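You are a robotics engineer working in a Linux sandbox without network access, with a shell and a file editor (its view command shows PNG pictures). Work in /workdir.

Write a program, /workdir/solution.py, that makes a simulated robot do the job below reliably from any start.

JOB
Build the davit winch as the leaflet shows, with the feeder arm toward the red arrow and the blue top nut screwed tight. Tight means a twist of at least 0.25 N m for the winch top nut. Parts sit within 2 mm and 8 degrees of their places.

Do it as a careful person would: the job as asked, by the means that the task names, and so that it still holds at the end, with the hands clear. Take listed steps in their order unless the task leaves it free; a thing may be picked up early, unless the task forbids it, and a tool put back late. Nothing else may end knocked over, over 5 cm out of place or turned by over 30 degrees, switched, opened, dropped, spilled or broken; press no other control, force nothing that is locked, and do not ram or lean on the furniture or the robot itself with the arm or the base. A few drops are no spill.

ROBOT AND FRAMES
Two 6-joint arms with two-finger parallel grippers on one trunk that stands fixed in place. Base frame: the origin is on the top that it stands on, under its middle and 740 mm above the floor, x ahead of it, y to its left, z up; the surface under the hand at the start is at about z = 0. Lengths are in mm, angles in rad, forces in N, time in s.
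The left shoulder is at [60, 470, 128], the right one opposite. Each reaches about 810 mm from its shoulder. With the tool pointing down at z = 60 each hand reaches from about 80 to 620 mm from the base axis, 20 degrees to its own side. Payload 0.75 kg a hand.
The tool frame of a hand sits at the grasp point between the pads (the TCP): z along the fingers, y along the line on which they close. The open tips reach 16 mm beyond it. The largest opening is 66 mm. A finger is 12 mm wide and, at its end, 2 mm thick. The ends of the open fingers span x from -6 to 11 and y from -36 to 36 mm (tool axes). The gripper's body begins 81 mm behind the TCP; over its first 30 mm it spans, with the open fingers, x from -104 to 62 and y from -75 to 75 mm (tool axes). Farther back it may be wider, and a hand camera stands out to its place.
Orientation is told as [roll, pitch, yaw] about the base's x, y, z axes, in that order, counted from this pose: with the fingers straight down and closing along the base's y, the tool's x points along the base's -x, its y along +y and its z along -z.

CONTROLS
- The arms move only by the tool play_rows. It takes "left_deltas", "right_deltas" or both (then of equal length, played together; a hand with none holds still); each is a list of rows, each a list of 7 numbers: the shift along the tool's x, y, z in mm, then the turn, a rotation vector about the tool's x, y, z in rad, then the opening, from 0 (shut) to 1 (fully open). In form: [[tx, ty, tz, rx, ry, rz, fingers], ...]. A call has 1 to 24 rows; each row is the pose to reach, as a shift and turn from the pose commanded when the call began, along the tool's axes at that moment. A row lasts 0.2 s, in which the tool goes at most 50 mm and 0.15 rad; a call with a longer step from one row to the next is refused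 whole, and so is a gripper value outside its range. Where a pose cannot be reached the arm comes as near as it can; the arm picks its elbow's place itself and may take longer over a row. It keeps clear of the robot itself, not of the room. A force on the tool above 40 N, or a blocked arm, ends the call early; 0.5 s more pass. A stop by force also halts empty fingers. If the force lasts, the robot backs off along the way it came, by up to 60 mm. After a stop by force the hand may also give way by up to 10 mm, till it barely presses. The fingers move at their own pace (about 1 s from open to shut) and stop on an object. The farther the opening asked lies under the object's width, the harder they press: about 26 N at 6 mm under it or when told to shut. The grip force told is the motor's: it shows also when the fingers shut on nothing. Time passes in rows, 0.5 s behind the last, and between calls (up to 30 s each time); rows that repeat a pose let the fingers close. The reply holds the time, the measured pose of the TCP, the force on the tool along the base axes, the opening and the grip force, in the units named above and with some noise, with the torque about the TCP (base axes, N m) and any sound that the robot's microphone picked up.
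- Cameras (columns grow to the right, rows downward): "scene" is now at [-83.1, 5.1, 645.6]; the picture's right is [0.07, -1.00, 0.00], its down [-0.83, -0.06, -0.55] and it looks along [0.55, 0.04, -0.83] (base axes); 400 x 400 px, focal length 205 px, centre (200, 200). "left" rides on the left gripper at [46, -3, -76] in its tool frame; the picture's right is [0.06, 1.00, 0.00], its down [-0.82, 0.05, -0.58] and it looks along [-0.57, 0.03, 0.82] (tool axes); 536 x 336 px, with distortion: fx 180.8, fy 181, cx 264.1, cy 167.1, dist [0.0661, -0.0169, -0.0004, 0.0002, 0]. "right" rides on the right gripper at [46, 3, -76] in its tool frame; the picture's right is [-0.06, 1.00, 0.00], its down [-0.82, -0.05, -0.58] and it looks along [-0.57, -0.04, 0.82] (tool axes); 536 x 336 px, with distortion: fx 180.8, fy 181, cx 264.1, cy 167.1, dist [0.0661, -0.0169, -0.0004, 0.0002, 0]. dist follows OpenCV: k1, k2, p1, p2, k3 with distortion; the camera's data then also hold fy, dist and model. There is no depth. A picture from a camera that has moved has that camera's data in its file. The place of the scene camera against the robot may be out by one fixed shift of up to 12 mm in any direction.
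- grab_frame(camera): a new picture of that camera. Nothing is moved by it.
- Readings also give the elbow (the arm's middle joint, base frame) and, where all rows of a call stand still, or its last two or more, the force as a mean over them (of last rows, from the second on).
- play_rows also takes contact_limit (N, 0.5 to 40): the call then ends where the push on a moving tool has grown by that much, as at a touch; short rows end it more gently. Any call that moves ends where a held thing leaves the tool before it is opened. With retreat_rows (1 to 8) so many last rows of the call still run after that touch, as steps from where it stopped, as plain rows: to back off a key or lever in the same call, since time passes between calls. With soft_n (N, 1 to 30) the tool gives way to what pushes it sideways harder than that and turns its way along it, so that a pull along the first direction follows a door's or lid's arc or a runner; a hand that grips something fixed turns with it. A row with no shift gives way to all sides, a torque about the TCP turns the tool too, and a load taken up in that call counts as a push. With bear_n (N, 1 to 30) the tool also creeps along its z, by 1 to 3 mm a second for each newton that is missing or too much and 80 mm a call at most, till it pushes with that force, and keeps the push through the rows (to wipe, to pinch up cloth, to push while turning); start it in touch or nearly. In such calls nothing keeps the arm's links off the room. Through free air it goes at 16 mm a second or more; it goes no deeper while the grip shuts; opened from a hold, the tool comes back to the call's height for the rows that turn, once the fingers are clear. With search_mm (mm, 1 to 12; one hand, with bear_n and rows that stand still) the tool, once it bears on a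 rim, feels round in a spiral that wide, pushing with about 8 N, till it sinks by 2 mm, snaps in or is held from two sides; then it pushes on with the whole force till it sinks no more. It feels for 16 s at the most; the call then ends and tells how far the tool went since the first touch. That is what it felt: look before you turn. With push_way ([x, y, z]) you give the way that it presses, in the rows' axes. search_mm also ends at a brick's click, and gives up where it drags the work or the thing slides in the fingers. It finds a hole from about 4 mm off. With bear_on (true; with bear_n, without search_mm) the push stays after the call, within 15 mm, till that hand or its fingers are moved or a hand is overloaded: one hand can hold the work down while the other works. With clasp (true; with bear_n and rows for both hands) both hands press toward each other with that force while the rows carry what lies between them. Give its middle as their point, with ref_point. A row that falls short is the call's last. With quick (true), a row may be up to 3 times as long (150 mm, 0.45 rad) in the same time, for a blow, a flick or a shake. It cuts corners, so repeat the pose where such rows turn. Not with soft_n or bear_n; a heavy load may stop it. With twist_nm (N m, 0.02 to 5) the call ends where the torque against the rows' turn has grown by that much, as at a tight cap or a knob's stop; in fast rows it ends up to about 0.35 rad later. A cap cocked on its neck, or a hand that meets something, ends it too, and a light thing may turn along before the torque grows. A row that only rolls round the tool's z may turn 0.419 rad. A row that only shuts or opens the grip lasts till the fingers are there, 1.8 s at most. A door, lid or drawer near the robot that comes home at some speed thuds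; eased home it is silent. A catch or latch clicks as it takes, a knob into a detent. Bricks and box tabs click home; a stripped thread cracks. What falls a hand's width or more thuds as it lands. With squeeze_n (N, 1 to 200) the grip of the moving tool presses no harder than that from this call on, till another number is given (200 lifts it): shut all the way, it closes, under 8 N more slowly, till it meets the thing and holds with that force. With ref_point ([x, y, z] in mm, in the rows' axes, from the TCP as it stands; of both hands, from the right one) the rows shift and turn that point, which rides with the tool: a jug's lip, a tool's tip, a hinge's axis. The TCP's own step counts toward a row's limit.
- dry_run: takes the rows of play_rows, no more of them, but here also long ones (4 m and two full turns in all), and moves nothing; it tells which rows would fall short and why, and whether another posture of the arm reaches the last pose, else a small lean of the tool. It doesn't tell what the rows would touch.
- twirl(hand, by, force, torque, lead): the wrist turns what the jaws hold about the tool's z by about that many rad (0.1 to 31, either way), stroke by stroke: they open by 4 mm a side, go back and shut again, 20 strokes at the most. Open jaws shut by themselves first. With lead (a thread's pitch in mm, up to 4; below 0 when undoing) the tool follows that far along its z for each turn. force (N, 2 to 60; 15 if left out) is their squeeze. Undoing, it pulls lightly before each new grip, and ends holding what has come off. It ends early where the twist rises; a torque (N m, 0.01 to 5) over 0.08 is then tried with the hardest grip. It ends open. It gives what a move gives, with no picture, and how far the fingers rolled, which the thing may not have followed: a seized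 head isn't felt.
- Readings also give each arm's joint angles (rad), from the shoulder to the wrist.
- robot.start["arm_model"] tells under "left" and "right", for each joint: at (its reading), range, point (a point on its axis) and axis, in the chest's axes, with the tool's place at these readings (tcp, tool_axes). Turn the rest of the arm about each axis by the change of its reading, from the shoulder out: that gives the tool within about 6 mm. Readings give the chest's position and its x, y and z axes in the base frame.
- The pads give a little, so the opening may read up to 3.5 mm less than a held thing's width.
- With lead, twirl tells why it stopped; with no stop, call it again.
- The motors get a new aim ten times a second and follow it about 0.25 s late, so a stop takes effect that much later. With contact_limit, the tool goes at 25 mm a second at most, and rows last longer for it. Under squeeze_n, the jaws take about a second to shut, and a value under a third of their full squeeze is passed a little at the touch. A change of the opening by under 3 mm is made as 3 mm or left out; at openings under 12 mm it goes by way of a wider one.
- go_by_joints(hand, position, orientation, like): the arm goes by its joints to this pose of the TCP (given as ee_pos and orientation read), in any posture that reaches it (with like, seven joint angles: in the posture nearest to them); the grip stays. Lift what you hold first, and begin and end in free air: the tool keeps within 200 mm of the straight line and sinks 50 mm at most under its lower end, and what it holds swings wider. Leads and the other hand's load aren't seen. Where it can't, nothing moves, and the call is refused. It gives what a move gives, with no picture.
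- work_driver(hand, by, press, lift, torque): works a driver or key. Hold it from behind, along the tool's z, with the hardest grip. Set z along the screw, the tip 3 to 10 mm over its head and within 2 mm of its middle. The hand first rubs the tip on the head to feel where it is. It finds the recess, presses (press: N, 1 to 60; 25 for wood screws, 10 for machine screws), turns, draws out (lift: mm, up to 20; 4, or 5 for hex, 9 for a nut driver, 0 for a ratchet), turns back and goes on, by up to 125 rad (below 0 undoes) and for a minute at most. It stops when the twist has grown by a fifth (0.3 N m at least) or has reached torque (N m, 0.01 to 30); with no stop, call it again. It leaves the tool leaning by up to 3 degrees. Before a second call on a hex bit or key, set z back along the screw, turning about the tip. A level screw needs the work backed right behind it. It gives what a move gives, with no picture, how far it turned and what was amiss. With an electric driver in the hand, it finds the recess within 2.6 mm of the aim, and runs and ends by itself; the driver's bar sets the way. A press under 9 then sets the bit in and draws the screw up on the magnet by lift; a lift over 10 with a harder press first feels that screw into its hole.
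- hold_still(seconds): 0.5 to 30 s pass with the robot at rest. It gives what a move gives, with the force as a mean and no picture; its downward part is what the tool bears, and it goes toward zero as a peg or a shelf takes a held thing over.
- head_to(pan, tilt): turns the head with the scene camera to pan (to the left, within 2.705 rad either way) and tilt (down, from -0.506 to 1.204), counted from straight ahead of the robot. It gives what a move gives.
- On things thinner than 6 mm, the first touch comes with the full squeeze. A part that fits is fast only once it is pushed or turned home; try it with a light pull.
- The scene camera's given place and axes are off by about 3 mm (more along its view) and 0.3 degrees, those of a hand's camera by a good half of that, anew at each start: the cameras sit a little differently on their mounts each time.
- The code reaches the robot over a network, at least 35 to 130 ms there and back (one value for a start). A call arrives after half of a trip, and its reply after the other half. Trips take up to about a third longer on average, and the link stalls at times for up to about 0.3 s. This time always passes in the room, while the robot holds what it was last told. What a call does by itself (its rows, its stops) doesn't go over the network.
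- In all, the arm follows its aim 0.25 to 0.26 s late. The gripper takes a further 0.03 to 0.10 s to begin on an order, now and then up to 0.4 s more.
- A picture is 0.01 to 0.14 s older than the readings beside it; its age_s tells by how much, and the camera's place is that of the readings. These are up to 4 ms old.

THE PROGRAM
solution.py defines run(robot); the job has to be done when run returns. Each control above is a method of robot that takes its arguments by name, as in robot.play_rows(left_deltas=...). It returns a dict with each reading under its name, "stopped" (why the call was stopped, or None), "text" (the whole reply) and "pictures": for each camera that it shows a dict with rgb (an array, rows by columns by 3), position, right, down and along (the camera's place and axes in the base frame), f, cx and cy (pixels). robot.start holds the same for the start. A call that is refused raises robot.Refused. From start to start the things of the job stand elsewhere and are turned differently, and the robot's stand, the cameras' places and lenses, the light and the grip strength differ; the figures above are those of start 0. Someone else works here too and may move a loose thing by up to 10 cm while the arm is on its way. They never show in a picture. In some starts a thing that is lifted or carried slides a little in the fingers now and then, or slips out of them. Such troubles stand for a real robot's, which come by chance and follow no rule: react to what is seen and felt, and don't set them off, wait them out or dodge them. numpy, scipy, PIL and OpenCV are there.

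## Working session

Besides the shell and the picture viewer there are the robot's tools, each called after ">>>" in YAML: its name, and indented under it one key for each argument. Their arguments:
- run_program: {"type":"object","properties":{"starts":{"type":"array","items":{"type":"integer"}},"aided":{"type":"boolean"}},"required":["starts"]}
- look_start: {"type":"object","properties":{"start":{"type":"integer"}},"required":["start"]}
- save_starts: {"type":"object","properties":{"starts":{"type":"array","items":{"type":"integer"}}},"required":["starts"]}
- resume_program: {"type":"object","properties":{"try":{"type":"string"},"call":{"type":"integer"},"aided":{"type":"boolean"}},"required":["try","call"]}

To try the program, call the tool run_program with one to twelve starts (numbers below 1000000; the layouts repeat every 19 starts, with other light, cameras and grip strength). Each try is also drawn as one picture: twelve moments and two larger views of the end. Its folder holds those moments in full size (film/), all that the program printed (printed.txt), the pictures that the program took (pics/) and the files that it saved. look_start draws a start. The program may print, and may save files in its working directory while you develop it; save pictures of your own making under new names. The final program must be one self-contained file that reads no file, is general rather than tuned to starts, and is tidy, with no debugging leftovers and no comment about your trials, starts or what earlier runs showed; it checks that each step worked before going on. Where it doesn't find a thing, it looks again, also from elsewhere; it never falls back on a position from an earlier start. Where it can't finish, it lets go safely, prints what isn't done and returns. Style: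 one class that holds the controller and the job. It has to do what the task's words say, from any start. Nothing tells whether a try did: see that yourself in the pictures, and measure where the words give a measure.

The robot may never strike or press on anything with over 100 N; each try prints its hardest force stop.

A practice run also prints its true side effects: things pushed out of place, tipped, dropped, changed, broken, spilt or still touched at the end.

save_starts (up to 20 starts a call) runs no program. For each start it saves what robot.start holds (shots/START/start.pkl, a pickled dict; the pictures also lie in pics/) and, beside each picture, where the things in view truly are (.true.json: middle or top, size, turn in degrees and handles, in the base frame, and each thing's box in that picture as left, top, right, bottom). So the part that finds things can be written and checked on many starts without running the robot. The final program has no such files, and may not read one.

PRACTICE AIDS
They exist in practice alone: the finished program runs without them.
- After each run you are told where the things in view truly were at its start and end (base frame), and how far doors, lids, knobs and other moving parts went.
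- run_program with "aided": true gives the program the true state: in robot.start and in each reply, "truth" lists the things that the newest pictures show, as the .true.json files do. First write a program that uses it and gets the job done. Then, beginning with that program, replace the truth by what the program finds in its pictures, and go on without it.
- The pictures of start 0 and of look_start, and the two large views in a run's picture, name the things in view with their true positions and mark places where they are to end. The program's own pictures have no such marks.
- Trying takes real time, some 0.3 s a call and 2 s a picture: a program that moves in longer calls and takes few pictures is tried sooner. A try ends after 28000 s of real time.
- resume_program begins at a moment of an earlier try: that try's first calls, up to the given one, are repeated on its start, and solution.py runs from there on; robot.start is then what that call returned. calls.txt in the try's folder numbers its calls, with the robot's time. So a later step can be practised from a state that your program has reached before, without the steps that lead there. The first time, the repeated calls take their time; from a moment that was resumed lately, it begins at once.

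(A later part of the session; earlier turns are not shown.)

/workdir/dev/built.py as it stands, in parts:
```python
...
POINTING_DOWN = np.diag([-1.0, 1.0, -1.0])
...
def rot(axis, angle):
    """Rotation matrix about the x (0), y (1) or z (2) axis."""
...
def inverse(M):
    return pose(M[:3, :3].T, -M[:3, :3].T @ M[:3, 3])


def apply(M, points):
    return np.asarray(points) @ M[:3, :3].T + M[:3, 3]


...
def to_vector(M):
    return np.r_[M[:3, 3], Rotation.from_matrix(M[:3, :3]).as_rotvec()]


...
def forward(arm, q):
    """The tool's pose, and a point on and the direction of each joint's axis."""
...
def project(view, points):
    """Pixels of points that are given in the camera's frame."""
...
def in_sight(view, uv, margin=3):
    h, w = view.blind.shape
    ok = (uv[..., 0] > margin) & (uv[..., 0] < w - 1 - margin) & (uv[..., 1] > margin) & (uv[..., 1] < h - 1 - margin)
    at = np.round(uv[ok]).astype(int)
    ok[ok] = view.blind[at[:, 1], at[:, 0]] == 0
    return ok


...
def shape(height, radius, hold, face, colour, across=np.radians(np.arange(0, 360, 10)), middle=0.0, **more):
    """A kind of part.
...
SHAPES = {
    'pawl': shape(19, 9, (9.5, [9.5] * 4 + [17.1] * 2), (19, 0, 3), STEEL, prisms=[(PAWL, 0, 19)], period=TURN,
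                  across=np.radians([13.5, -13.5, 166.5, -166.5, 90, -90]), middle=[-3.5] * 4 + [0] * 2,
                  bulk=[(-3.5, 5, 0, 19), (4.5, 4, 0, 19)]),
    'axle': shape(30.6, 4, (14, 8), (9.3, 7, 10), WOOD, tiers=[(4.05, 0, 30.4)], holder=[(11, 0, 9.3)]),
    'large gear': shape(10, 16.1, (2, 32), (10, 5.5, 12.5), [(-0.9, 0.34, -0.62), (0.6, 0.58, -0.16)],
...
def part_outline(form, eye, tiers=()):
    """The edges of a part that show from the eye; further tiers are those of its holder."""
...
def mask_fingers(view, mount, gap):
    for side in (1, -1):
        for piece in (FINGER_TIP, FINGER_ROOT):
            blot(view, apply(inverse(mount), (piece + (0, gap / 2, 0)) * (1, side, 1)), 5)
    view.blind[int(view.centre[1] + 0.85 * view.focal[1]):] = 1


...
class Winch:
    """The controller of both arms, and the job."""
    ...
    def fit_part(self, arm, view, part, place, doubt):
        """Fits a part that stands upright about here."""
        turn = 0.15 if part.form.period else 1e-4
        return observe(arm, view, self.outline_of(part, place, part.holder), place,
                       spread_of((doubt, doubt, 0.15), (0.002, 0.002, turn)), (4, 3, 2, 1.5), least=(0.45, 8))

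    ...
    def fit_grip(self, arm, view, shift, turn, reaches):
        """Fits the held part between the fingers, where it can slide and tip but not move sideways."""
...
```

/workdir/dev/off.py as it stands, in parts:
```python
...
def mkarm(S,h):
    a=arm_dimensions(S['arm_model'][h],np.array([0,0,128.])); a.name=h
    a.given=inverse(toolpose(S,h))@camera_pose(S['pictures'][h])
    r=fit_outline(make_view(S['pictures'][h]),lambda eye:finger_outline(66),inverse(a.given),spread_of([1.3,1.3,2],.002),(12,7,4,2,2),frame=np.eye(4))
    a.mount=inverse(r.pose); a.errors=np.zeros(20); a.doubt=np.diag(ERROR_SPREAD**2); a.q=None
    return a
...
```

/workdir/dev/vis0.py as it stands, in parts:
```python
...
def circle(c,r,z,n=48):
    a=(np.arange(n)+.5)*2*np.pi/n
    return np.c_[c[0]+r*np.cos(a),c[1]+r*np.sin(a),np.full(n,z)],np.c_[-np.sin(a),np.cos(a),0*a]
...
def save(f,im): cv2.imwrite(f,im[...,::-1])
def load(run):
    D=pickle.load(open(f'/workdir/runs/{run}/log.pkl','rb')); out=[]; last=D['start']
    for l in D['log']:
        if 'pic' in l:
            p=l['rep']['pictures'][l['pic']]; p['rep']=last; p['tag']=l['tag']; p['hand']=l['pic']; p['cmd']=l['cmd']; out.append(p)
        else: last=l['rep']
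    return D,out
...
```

```bash
cd /workdir && cat > dev/j2.py <<'E'
from off import *
np.set_printoptions(precision=0,suppress=True,linewidth=200,formatter={'float':lambda x:'%5.1f'%x})
D=pickle.load(open(sorted(glob.glob('/workdir/runs/*/D.pkl'))[-1],'rb')); S=pickle.load(open('/workdir/shots/0/start.pkl','rb'))
for i,(tag,c,q,r,t,F) in enumerate(D):
    if i%40==0: c0=c; a=mkarm(S,'left' if i<40 else 'right')
    A=forward(a,c)[0]; B=forward(a,q)[0]; R=rot(2,c[0]).T
    print(tag[0],'%5.1f'%((c-c0)[0]*1000),R@(A-forward(a,c0)[0])[:3,3],R@(B-A)[:3,3],R@to_vector(B@inverse(A))[3:]*1000,R@F)
E
python3 dev/j2.py
```

```text
s   0.0 [  0.0   0.0   0.0] [  1.4   1.5  -3.5] [ -5.4   9.4  -3.6] [ 11.1   0.6   1.6]
s   0.0 [  0.0   0.0   0.0] [  1.3   1.4  -3.5] [ -5.4   9.4  -3.6] [ 10.7   0.7   1.1]
s   8.0 [  1.0   4.6  -1.1] [  0.4  -1.4  -2.5] [ -4.2   2.5  -4.2] [  2.7   0.3  -0.6]
s  16.0 [  2.0   9.1  -2.2] [ -2.2  -2.6  -1.9] [ -4.7   3.7  -2.0] [ -6.9  -1.0  -3.5]
s  24.0 [  3.0  13.7  -3.3] [ -2.2  -1.4  -0.1] [ -5.3   2.7  -0.9] [ -8.7  -0.1  -3.3]
s  32.0 [  4.1  18.3  -4.4] [ -2.7  -2.1   0.0] [ -6.1  -0.4   2.1] [-10.7   0.0  -3.5]
s  40.0 [  5.1  23.0  -5.5] [ -2.5  -2.1   0.3] [ -5.7  -2.9   4.3] [-10.1  -0.4  -3.9]
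s  48.0 [  6.2  27.6  -6.6] [ -2.0  -2.3   0.5] [ -6.3  -6.3  -3.0] [ -9.1  -0.1  -4.1]
s  48.0 [  6.2  27.6  -6.6] [ -1.9  -2.3   0.6] [ -6.3  -6.3  -3.0] [ -8.8   0.1  -2.8]
s  48.0 [  6.2  27.6  -6.6] [ -1.8  -2.3   0.7] [ -6.3  -6.3  -3.0] [ -8.8  -0.0  -2.7]
s  40.0 [  5.1  23.0  -5.5] [ -0.9   1.2  -0.5] [  1.8   0.9  -5.5] [ -5.3   0.2  -1.4]
s  32.0 [  4.1  18.3  -4.4] [  0.1   1.1  -1.4] [  3.9   7.0  -0.0] [  2.4   0.5   1.3]
s  24.0 [  3.0  13.7  -3.3] [  1.8   1.3  -2.0] [ -1.9  12.3   0.8] [ 10.4   0.2   2.6]
s  16.0 [  2.0   9.1  -2.2] [  1.9   1.0  -3.6] [  0.4  12.1  -4.7] [ 12.1   0.0   2.3]
s   8.0 [  1.0   4.6  -1.1] [  1.8   1.1  -3.8] [  2.9  13.7   1.8] [ 11.7   0.7   1.6]
s   0.0 [  0.0   0.0   0.0] [  1.8   1.7  -4.3] [  3.7  14.4  -1.5] [ 11.8   0.5   0.9]
s  -8.0 [ -1.0  -4.5   1.1] [  1.6   1.3  -3.5] [  4.1   9.9  -3.9] [ 11.9   0.7   1.8]
s -16.0 [ -1.9  -9.1   2.2] [  2.3   1.4  -3.4] [  4.1   8.4  -6.7] [ 11.6   0.4   2.1]
s -24.0 [ -2.8 -13.6   3.3] [  2.3   1.7  -4.2] [  3.0  12.7  -0.4] [ 12.1  -0.2   1.9]
s -24.0 [ -2.8 -13.6   3.3] [  2.2   1.6  -4.2] [  1.1  12.9  -1.2] [ 11.6   0.7   1.3]
s -16.0 [ -1.9  -9.1   2.2] [  1.2  -1.4  -3.2] [ -6.5   5.3   0.3] [  5.4  -0.4  -0.9]
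s  -8.0 [ -1.0  -4.5   1.1] [ -0.6  -1.5  -2.5] [ -6.1   1.9   1.5] [ -1.2   0.3  -3.2]
s   0.0 [  0.0   0.0   0.0] [ -1.9  -1.7  -1.3] [ -6.8  -2.5   3.3] [ -8.8  -0.0  -3.3]
s   8.0 [  1.0   4.6  -1.1] [ -2.3  -2.7  -0.3] [ -6.0  -4.3   4.4] [ -9.5  -1.1  -3.5]
s  16.0 [  2.0   9.1  -2.2] [ -2.5  -2.7  -0.3] [ -6.8  -4.1  -2.4] [ -9.1   0.3  -3.6]
s  24.0 [  3.0  13.7  -3.3] [ -2.7  -2.6  -0.7] [ -8.4  -4.9   0.4] [ -9.6  -0.1  -3.6]
s  26.0 [  3.3  14.9  -3.6] [ -3.0  -2.5  -0.1] [ -8.8  -5.1  -0.4] [ -9.1  -0.1  -3.7]
s  28.0 [  3.5  16.0  -3.8] [ -2.4  -1.7   0.1] [ -0.9  -1.6  -3.6] [ -9.7  -0.3  -4.5]
s  30.0 [  3.8  17.2  -4.1] [ -2.0  -2.4   0.1] [ -2.5  -3.7  -0.8] [-10.0  -1.1  -3.0]
s  32.0 [  4.1  18.3  -4.4] [ -2.1  -1.4   0.2] [ -4.1   0.3  -1.3] [-10.8  -1.6  -3.2]
s  34.0 [  4.3  19.5  -4.7] [ -2.3  -0.3   0.3] [ -5.5  -0.8  -1.4] [ -6.2   0.4  -0.4]
s  36.0 [  4.6  20.6  -4.9] [ -2.4  -1.0   0.6] [ -4.3  -3.4  -1.7] [ -5.0  -0.7  -0.5]
j -16.0 [ -1.9  -9.1   2.2] [  0.9   0.3  -4.3] [  4.4  11.3  -4.7] [ 11.7   0.9   1.6]
j -16.0 [ -1.9  -9.1   2.2] [  0.5   0.3  -4.1] [  0.4   8.7  -0.2] [ 11.2   0.1   1.7]
j -16.0 [ -1.9  -9.1   2.2] [  0.4   0.2  -4.1] [  0.4   8.7  -0.2] [ 11.2   0.7   1.0]
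j  32.0 [  4.1  18.3  -4.4] [ -4.0  -1.9  -0.7] [ -6.1  -0.4   2.1] [ -9.5   0.0  -4.4]
j  32.0 [  4.1  18.3  -4.4] [ -3.9  -1.8  -0.7] [ -5.9   0.6   1.1] [ -9.5  -0.5  -3.9]
j  32.0 [  4.1  18.3  -4.4] [ -3.7  -1.8  -0.5] [ -5.9   0.6   1.1] [-10.1  -1.0  -2.6]
j -16.0 [ -1.9  -9.1   2.2] [ -0.9   0.9  -3.6] [  2.3   9.5  -1.4] [ 10.8   0.3   1.7]
j -16.0 [ -1.9  -9.1   2.2] [ -1.1   0.8  -4.0] [  0.4   8.7  -2.2] [ 11.2   0.4   1.5]
s   0.0 [  0.0   0.0   0.0] [ -1.2  -1.7   3.3] [ -0.8  -3.3  -2.3] [ -4.7  -0.3   1.0]
s   0.0 [  0.0   0.0   0.0] [ -1.2  -1.7   3.2] [ -0.8  -3.3  -2.3] [ -5.3  -0.3   1.4]
s   8.0 [  0.8   5.3  -2.0] [ -1.8  -2.5   1.4] [ -9.0   0.5  -1.0] [-11.1  -0.3  -2.0]
s  16.0 [  1.6  10.5  -4.0] [ -1.9  -2.0   0.9] [ -7.7   0.5  -4.2] [ -9.8   0.4  -0.4]
s  24.0 [  2.4  15.8  -6.0] [ -1.5  -2.8   0.8] [ -8.1  -1.6  -3.6] [-11.5   0.8  -1.5]
s  32.0 [  3.3  21.1  -8.1] [ -2.2  -2.3   1.0] [-10.7  -1.6  -1.5] [-11.7   0.0  -1.2]
s  40.0 [  4.1  26.5 -10.1] [ -2.1  -2.4   0.8] [ -6.4   2.3  -2.2] [-11.5   0.8  -1.3]
s  48.0 [  5.0  31.8 -12.1] [ -2.4  -2.7   0.4] [-11.5   0.3   0.3] [-12.2   0.1  -1.6]
s  48.0 [  5.0  31.8 -12.1] [ -2.2  -2.6   0.4] [-11.5   0.3   0.3] [-11.0   0.0  -2.6]
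s  48.0 [  5.0  31.8 -12.1] [ -2.1  -2.7   0.5] [-11.5   0.3   0.3] [-10.6   0.1  -1.3]
s  40.0 [  4.1  26.5 -10.1] [  0.1   0.8  -1.1] [ -0.3   1.4   1.1] [  6.0   0.7   1.4]
s  32.0 [  3.3  21.1  -8.1] [  0.6   0.9  -2.6] [  1.3   8.9  -2.7] [  8.7  -0.6   1.8]
s  24.0 [  2.4  15.8  -6.0] [  1.0   1.3  -7.2] [  1.8  15.4  -3.2] [ 12.5  -0.4  -2.1]
s  16.0 [  1.6  10.5  -4.0] [  0.7   0.8  -7.8] [  2.2  20.6  -5.8] [ 14.4   0.1  -0.9]
s   8.0 [  0.8   5.3  -2.0] [  0.9  -0.6  -7.7] [ -1.5  18.0   4.5] [ 13.7   0.0  -2.0]
s   0.0 [  0.0   0.0   0.0] [  0.8   1.2  -7.7] [  0.3  14.6   4.7] [ 14.0   0.9  -0.9]
s  -8.0 [ -0.8  -5.2   2.0] [  0.8   0.7  -8.0] [  0.4  19.2   0.2] [ 13.8   0.1  -1.4]
s -16.0 [ -1.5 -10.4   4.0] [  0.9   0.6  -7.7] [  1.0  15.6   4.2] [ 11.5  -0.0  -1.8]
s -24.0 [ -2.2 -15.6   6.1] [  0.5   1.8  -7.2] [  0.4  18.8   1.9] [ 13.2  -0.5  -1.2]
s -24.0 [ -2.2 -15.6   6.1] [  0.4   1.7  -7.1] [  0.4  18.8   1.9] [ 12.8   0.9  -1.3]
s -16.0 [ -1.5 -10.4   4.0] [ -0.9  -2.9  -6.4] [ -5.2   8.8   1.5] [  7.4  -0.6  -2.2]
s  -8.0 [ -0.8  -5.2   2.0] [ -2.5  -3.2  -2.9] [ -8.8   8.7   1.0] [ -7.9  -0.0  -3.2]
s   0.0 [  0.0   0.0   0.0] [ -2.7  -3.0   0.4] [ -8.1   3.1   3.1] [-10.6  -1.4  -1.3]
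s   8.0 [  0.8   5.3  -2.0] [ -2.3  -2.9   0.9] [-11.7  -1.3   4.4] [-11.0   0.1  -1.5]
s  16.0 [  1.6  10.5  -4.0] [ -2.4  -3.0   0.5] [-10.9   2.8   5.8] [-10.7  -0.1  -2.7]
s  24.0 [  2.4  15.8  -6.0] [ -2.0  -1.5   0.2] [ -7.9   0.4  -2.6] [-11.0   0.5  -1.4]
s  26.0 [  2.6  17.1  -6.5] [ -1.7  -2.9   1.3] [ -9.0  -1.8  -2.2] [-11.7  -1.1  -0.8]
s  28.0 [  2.8  18.5  -7.0] [ -2.4  -2.4   1.0] [ -3.5   0.2  -5.4] [-11.0  -0.2  -1.8]
s  30.0 [  3.0  19.8  -7.6] [ -2.5  -3.1   1.4] [ -6.4  -1.8  -2.0] [ -9.4  -0.1   0.4]
s  32.0 [  3.3  21.1  -8.1] [ -2.7  -3.5   2.0] [ -8.4  -3.9  -1.1] [ -9.4  -0.3  -1.1]
s  34.0 [  3.5  22.5  -8.6] [ -2.0  -3.7   0.9] [ -4.3   0.2  -4.3] [-11.8  -0.1  -2.5]
s  36.0 [  3.7  23.8  -9.1] [ -2.0  -3.4   0.4] [ -6.9   0.2  -2.9] [-10.3  -0.8  -0.9]
j -16.0 [ -1.5 -10.4   4.0] [  0.9  -1.0  -7.5] [  1.2  20.6  -4.8] [ 12.9   0.4  -0.2]
j -16.0 [ -1.5 -10.4   4.0] [  0.6  -1.0  -7.7] [ -0.5  20.7  -2.9] [ 13.4  -0.9  -0.7]
j -16.0 [ -1.5 -10.4   4.0] [  0.6  -1.1  -7.6] [  0.3  19.6  -2.4] [ 11.9   0.2  -0.7]
j  32.0 [  3.3  21.1  -8.1] [ -2.7  -1.4   1.8] [ -9.1  -2.9   6.4] [-10.2   0.2  -1.3]
j  32.0 [  3.3  21.1  -8.1] [ -2.3  -1.2   2.2] [ -9.2  -3.9   3.4] [-11.0  -0.4  -1.6]
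j  32.0 [  3.3  21.1  -8.1] [ -2.2  -1.3   2.3] [ -9.2  -3.9   3.4] [-10.7  -0.9  -1.5]
j -16.0 [ -1.5 -10.4   4.0] [  1.2   0.0  -8.5] [  0.2  17.6  -2.4] [ 13.2   0.3  -0.6]
j -16.0 [ -1.5 -10.4   4.0] [  0.9  -0.4  -8.8] [ -4.1  17.8  -1.0] [ 12.9   0.0  -0.2]
```

```bash
cd /workdir && cat > dev/j3.py <<'E'
from off import *
np.set_printoptions(suppress=True,linewidth=200,formatter={'float':lambda x:'%5.1f'%x})
run=sys.argv[1]
for f in sorted(glob.glob(f'/workdir/runs/{run}/vw/*.pkl'))[-24:]:
    d,name,v=pickle.load(open(f,'rb')); a=[a for a in d['arms'] if a.name==name][0]
    A=forward(a,a.q)[0]; B=a.read; e=Rotation.from_matrix(A[:3,:3]@POINTING_DOWN).as_euler('xyz'); e2=Rotation.from_matrix(B[:3,:3]@POINTING_DOWN).as_euler('xyz')
    print(f[-8:-4],name[0],(B-A)[:3,3],to_vector(B@inverse(A))[3:]*1000,e*1000,e2*1000)
E
python3 dev/j3.py 009_start0; cat runs/009_start0/pics/072_right.json
```

```text
0025 l [  0.5   0.4  -0.2] [  1.8   0.6   0.1] [ 18.0 -176.0 -1147.0] [ 18.2 -174.1 -1146.9]
0027 l [  0.6   0.3  -0.4] [  0.6  -0.9  -0.5] [-28.0 -195.0 -1150.0] [-26.9 -194.8 -1150.7]
0029 l [  1.0  -0.1  -0.3] [  1.2  -0.4  -0.6] [-23.0 -197.0 -1606.0] [-22.7 -195.8 -1606.6]
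0031 l [  1.3   0.0  -0.5] [  1.1  -0.3  -0.4] [-14.0 -185.0 -2476.0] [-14.7 -184.1 -2476.3]
0033 l [  0.7   0.3  -0.6] [  1.2   1.0   1.0] [-12.0 -365.0 -939.0] [-12.0 -363.4 -937.9]
0035 l [  0.8  -0.1  -0.5] [  0.8   0.3   0.0] [-14.0 -529.0 -1801.0] [-14.5 -528.3 -1800.7]
0037 l [  0.3   0.4  -0.3] [  1.5   0.6   0.2] [-14.0 -201.0 -763.0] [-13.3 -199.5 -762.9]
0039 l [  0.4   0.0  -0.4] [  0.6  -1.4   1.0] [ 24.0 -209.0 -208.0] [ 24.9 -210.3 -207.2]
0041 l [ -0.0   0.0  -0.4] [  0.7   0.7  -0.0] [-32.0 -188.0 -93.0] [-31.4 -187.3 -93.2]
0043 l [  0.7   0.2  -0.4] [  0.8   0.3   1.4] [-26.0 -358.0 -430.0] [-25.3 -357.4 -428.8]
0045 l [  0.5  -0.0  -0.3] [  1.0  -0.0  -0.9] [  3.0 -206.0 -1026.0] [  3.5 -205.2 -1027.0]
0047 l [  0.9   0.4  -0.4] [  1.1   0.2   0.1] [-25.0 -185.0 -1576.0] [-25.2 -183.9 -1575.9]
0050 r [  0.0   0.2  -0.3] [  0.3  -0.7   0.4] [-38.0 -611.0 529.0] [-38.1 -611.7 529.4]
0052 r [ -0.3  -0.3  -0.2] [  2.2   0.4  -1.2] [-40.0 -618.0 517.0] [-37.5 -618.7 514.3]
0054 r [ -0.0   0.0  -0.3] [  0.0   1.0   1.4] [-40.0 -618.0 530.0] [-39.3 -617.1 531.0]
0056 r [ -0.0   0.1   0.0] [  0.3   0.2   0.4] [-33.0 -625.0 518.0] [-32.5 -625.0 518.1]
0060 r [ -0.0   0.1  -0.2] [  1.1   0.1   0.2] [-49.0 -646.0 553.0] [-47.7 -646.5 552.5]
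0062 r [ -0.1   0.1  -0.3] [  0.5   0.1  -1.3] [-21.0 -573.0 562.0] [-20.4 -573.2 560.4]
0064 r [  0.2   0.2   0.0] [  2.0   0.7  -1.1] [-37.0 -553.0 547.0] [-34.6 -553.5 544.6]
0066 r [ -0.0  -0.0  -0.0] [  1.8  -0.0  -0.2] [-32.0 -553.0 539.0] [-30.2 -554.0 537.8]
0068 r [  0.1  -0.0  -0.1] [  0.1   1.0   0.1] [-45.0 -622.0 555.0] [-44.3 -621.2 554.7]
0070 r [ -0.0   0.1   0.4] [  1.1   0.9  -1.2] [-42.0 -585.0 557.0] [-40.2 -584.8 554.8]
0072 r [ -0.2  -0.1   0.1] [  0.8  -0.1  -0.7] [-40.0 -588.0 545.0] [-39.2 -588.5 543.9]
0075 r [  0.0  -0.3  -0.3] [  1.8   1.4  -0.4] [-33.0 -564.0 543.0] [-30.3 -563.7 541.1]
{"position": [103.6, -266.2, 70.1], "right": [-0.4439, 0.8961, 0.0025], "down": [0.2995, 0.1459, 0.9429], "along": [0.8445, 0.4194, -0.3331], "f": 180.8, "cx": 264.1, "cy": 167.1, "fy": 181.0, "dist": [0.0661, -0.0169, -0.0004, 0.0002, 0], "model": "radial", "age_s": 0.047}
```

```bash
cd /workdir && cat >> dev/off.py <<'E'
def loadv(run,n):
    d,name,v=pickle.load(open(f'/workdir/runs/{run}/vw/{int(n):04d}.pkl','rb')); w=Winch.__new__(Winch); w.__dict__.update(d)
    for p in w.loose+w.fitted: p.form=SHAPES[p.kind]
    a=[a for a in w.arms if a.name==name][0]; v=Record(**v); v.soft=cv2.GaussianBlur(v.rgb.astype(np.float32),(0,0),.6); v.blind=np.zeros(v.rgb.shape[:2],np.uint8); mask_fingers(v,a.mount,a.gap)
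    return w,a,v
def zoom(v,items,c=(264,122),h=40,S=400,blind=True):
    sc=S/(2*h); im=cv2.warpAffine(v.rgb,np.array([[sc,0,(h-c[0])*sc],[0,sc,(h-c[1])*sc]]),(S,S),flags=cv2.INTER_CUBIC); im=(255*(im/255.)**.65).astype(np.uint8)
    for i,(M,out) in enumerate(items):
        e=out(inverse(M)[:3,3]); Q=apply(M,e[:,:3]); uv=project(v,Q); ok=(Q[:,2]>15)&(in_sight(v,uv) if blind else True)
        for u in uv[ok]: cv2.circle(im,tuple(np.round((u-c+h)*sc*4).astype(int).tolist()),5,[(0,255,255),(255,0,255),(255,255,0)][i%3],-1,cv2.LINE_AA,2)
    return np.ascontiguousarray(im[::-1,::-1])
def sheet(ims,cols=4,f='/tmp/m1.png'):
    ims=ims+[0*ims[0]]*(-len(ims)%cols); vis0.save(f,np.vstack([np.hstack(ims[i:i+cols]) for i in range(0,len(ims),cols)]))
E
cat > dev/v1.py <<'E'
from off import *
ims=[]
for n in (52,56):
    w,a,v=loadv('009_start0',n); p=[p for p in w.loose if p.kind=='pawl'][0]
    f=w.fit_part(a,v,p,p.place,1.5); ims.append(zoom(v,[(f.pose,lambda e:part_outline(p.form,e))],(264,130),36))
w,a,v=loadv('009_start0',60); g0=a.grip; print(g0)
for n in (60,62,64,66,72,75):
    w,a,v=loadv('009_start0',n); a.grip=g0; f=w.fit_grip(a,v,3,.12,(8,6,4,3,2,1.5)); out=lambda e:part_outline(a.held.form,e)
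    print(n,f.support,f.count,(f.grip-g0)[:3,3],np.degrees(to_vector(f.grip@inverse(g0))[3:]),np.sqrt(np.diag(f.spread)))
    ims.append(zoom(v,[(f.pose,out),(inverse(a.mount)@g0,out)],(264,130),36))
sheet(ims)
E
python3 dev/v1.py
```

```text
[[-0.78  0.18 -0.59 12.2 ]
 [ 0.23  0.97 -0.    0.82]
 [ 0.58 -0.14 -0.8  25.25]
 [ 0.    0.    0.    1.  ]]
60 0.7692307692307693 10 [1.13 0.19 0.77] [-0.04  3.08  0.07] [0.57 0.24 1.43 0.02 0.03 0.02]
62 0.5 7 [ 0.43 -0.01  1.29] [ 0.02 -1.19 -0.01] [0.56 0.24 1.34 0.02 0.03 0.02]
64 1.0 13 [1.1  0.24 0.68] [-0.07  3.04  0.1 ] [0.56 0.24 1.5  0.02 0.03 0.02]
66 0.8461538461538461 11 [1.03 0.09 0.36] [-0.02  2.32 -0.01] [0.59 0.24 1.56 0.02 0.03 0.02]
72 0.7692307692307693 10 [0.02 0.54 1.6 ] [-0.34 -2.34  0.41] [0.61 0.21 1.59 0.02 0.03 0.02]
75 0.8333333333333334 5 [1.18 0.39 0.14] [-0.07  2.16  0.26] [1.39 0.24 2.59 0.02 0.05 0.02]
```

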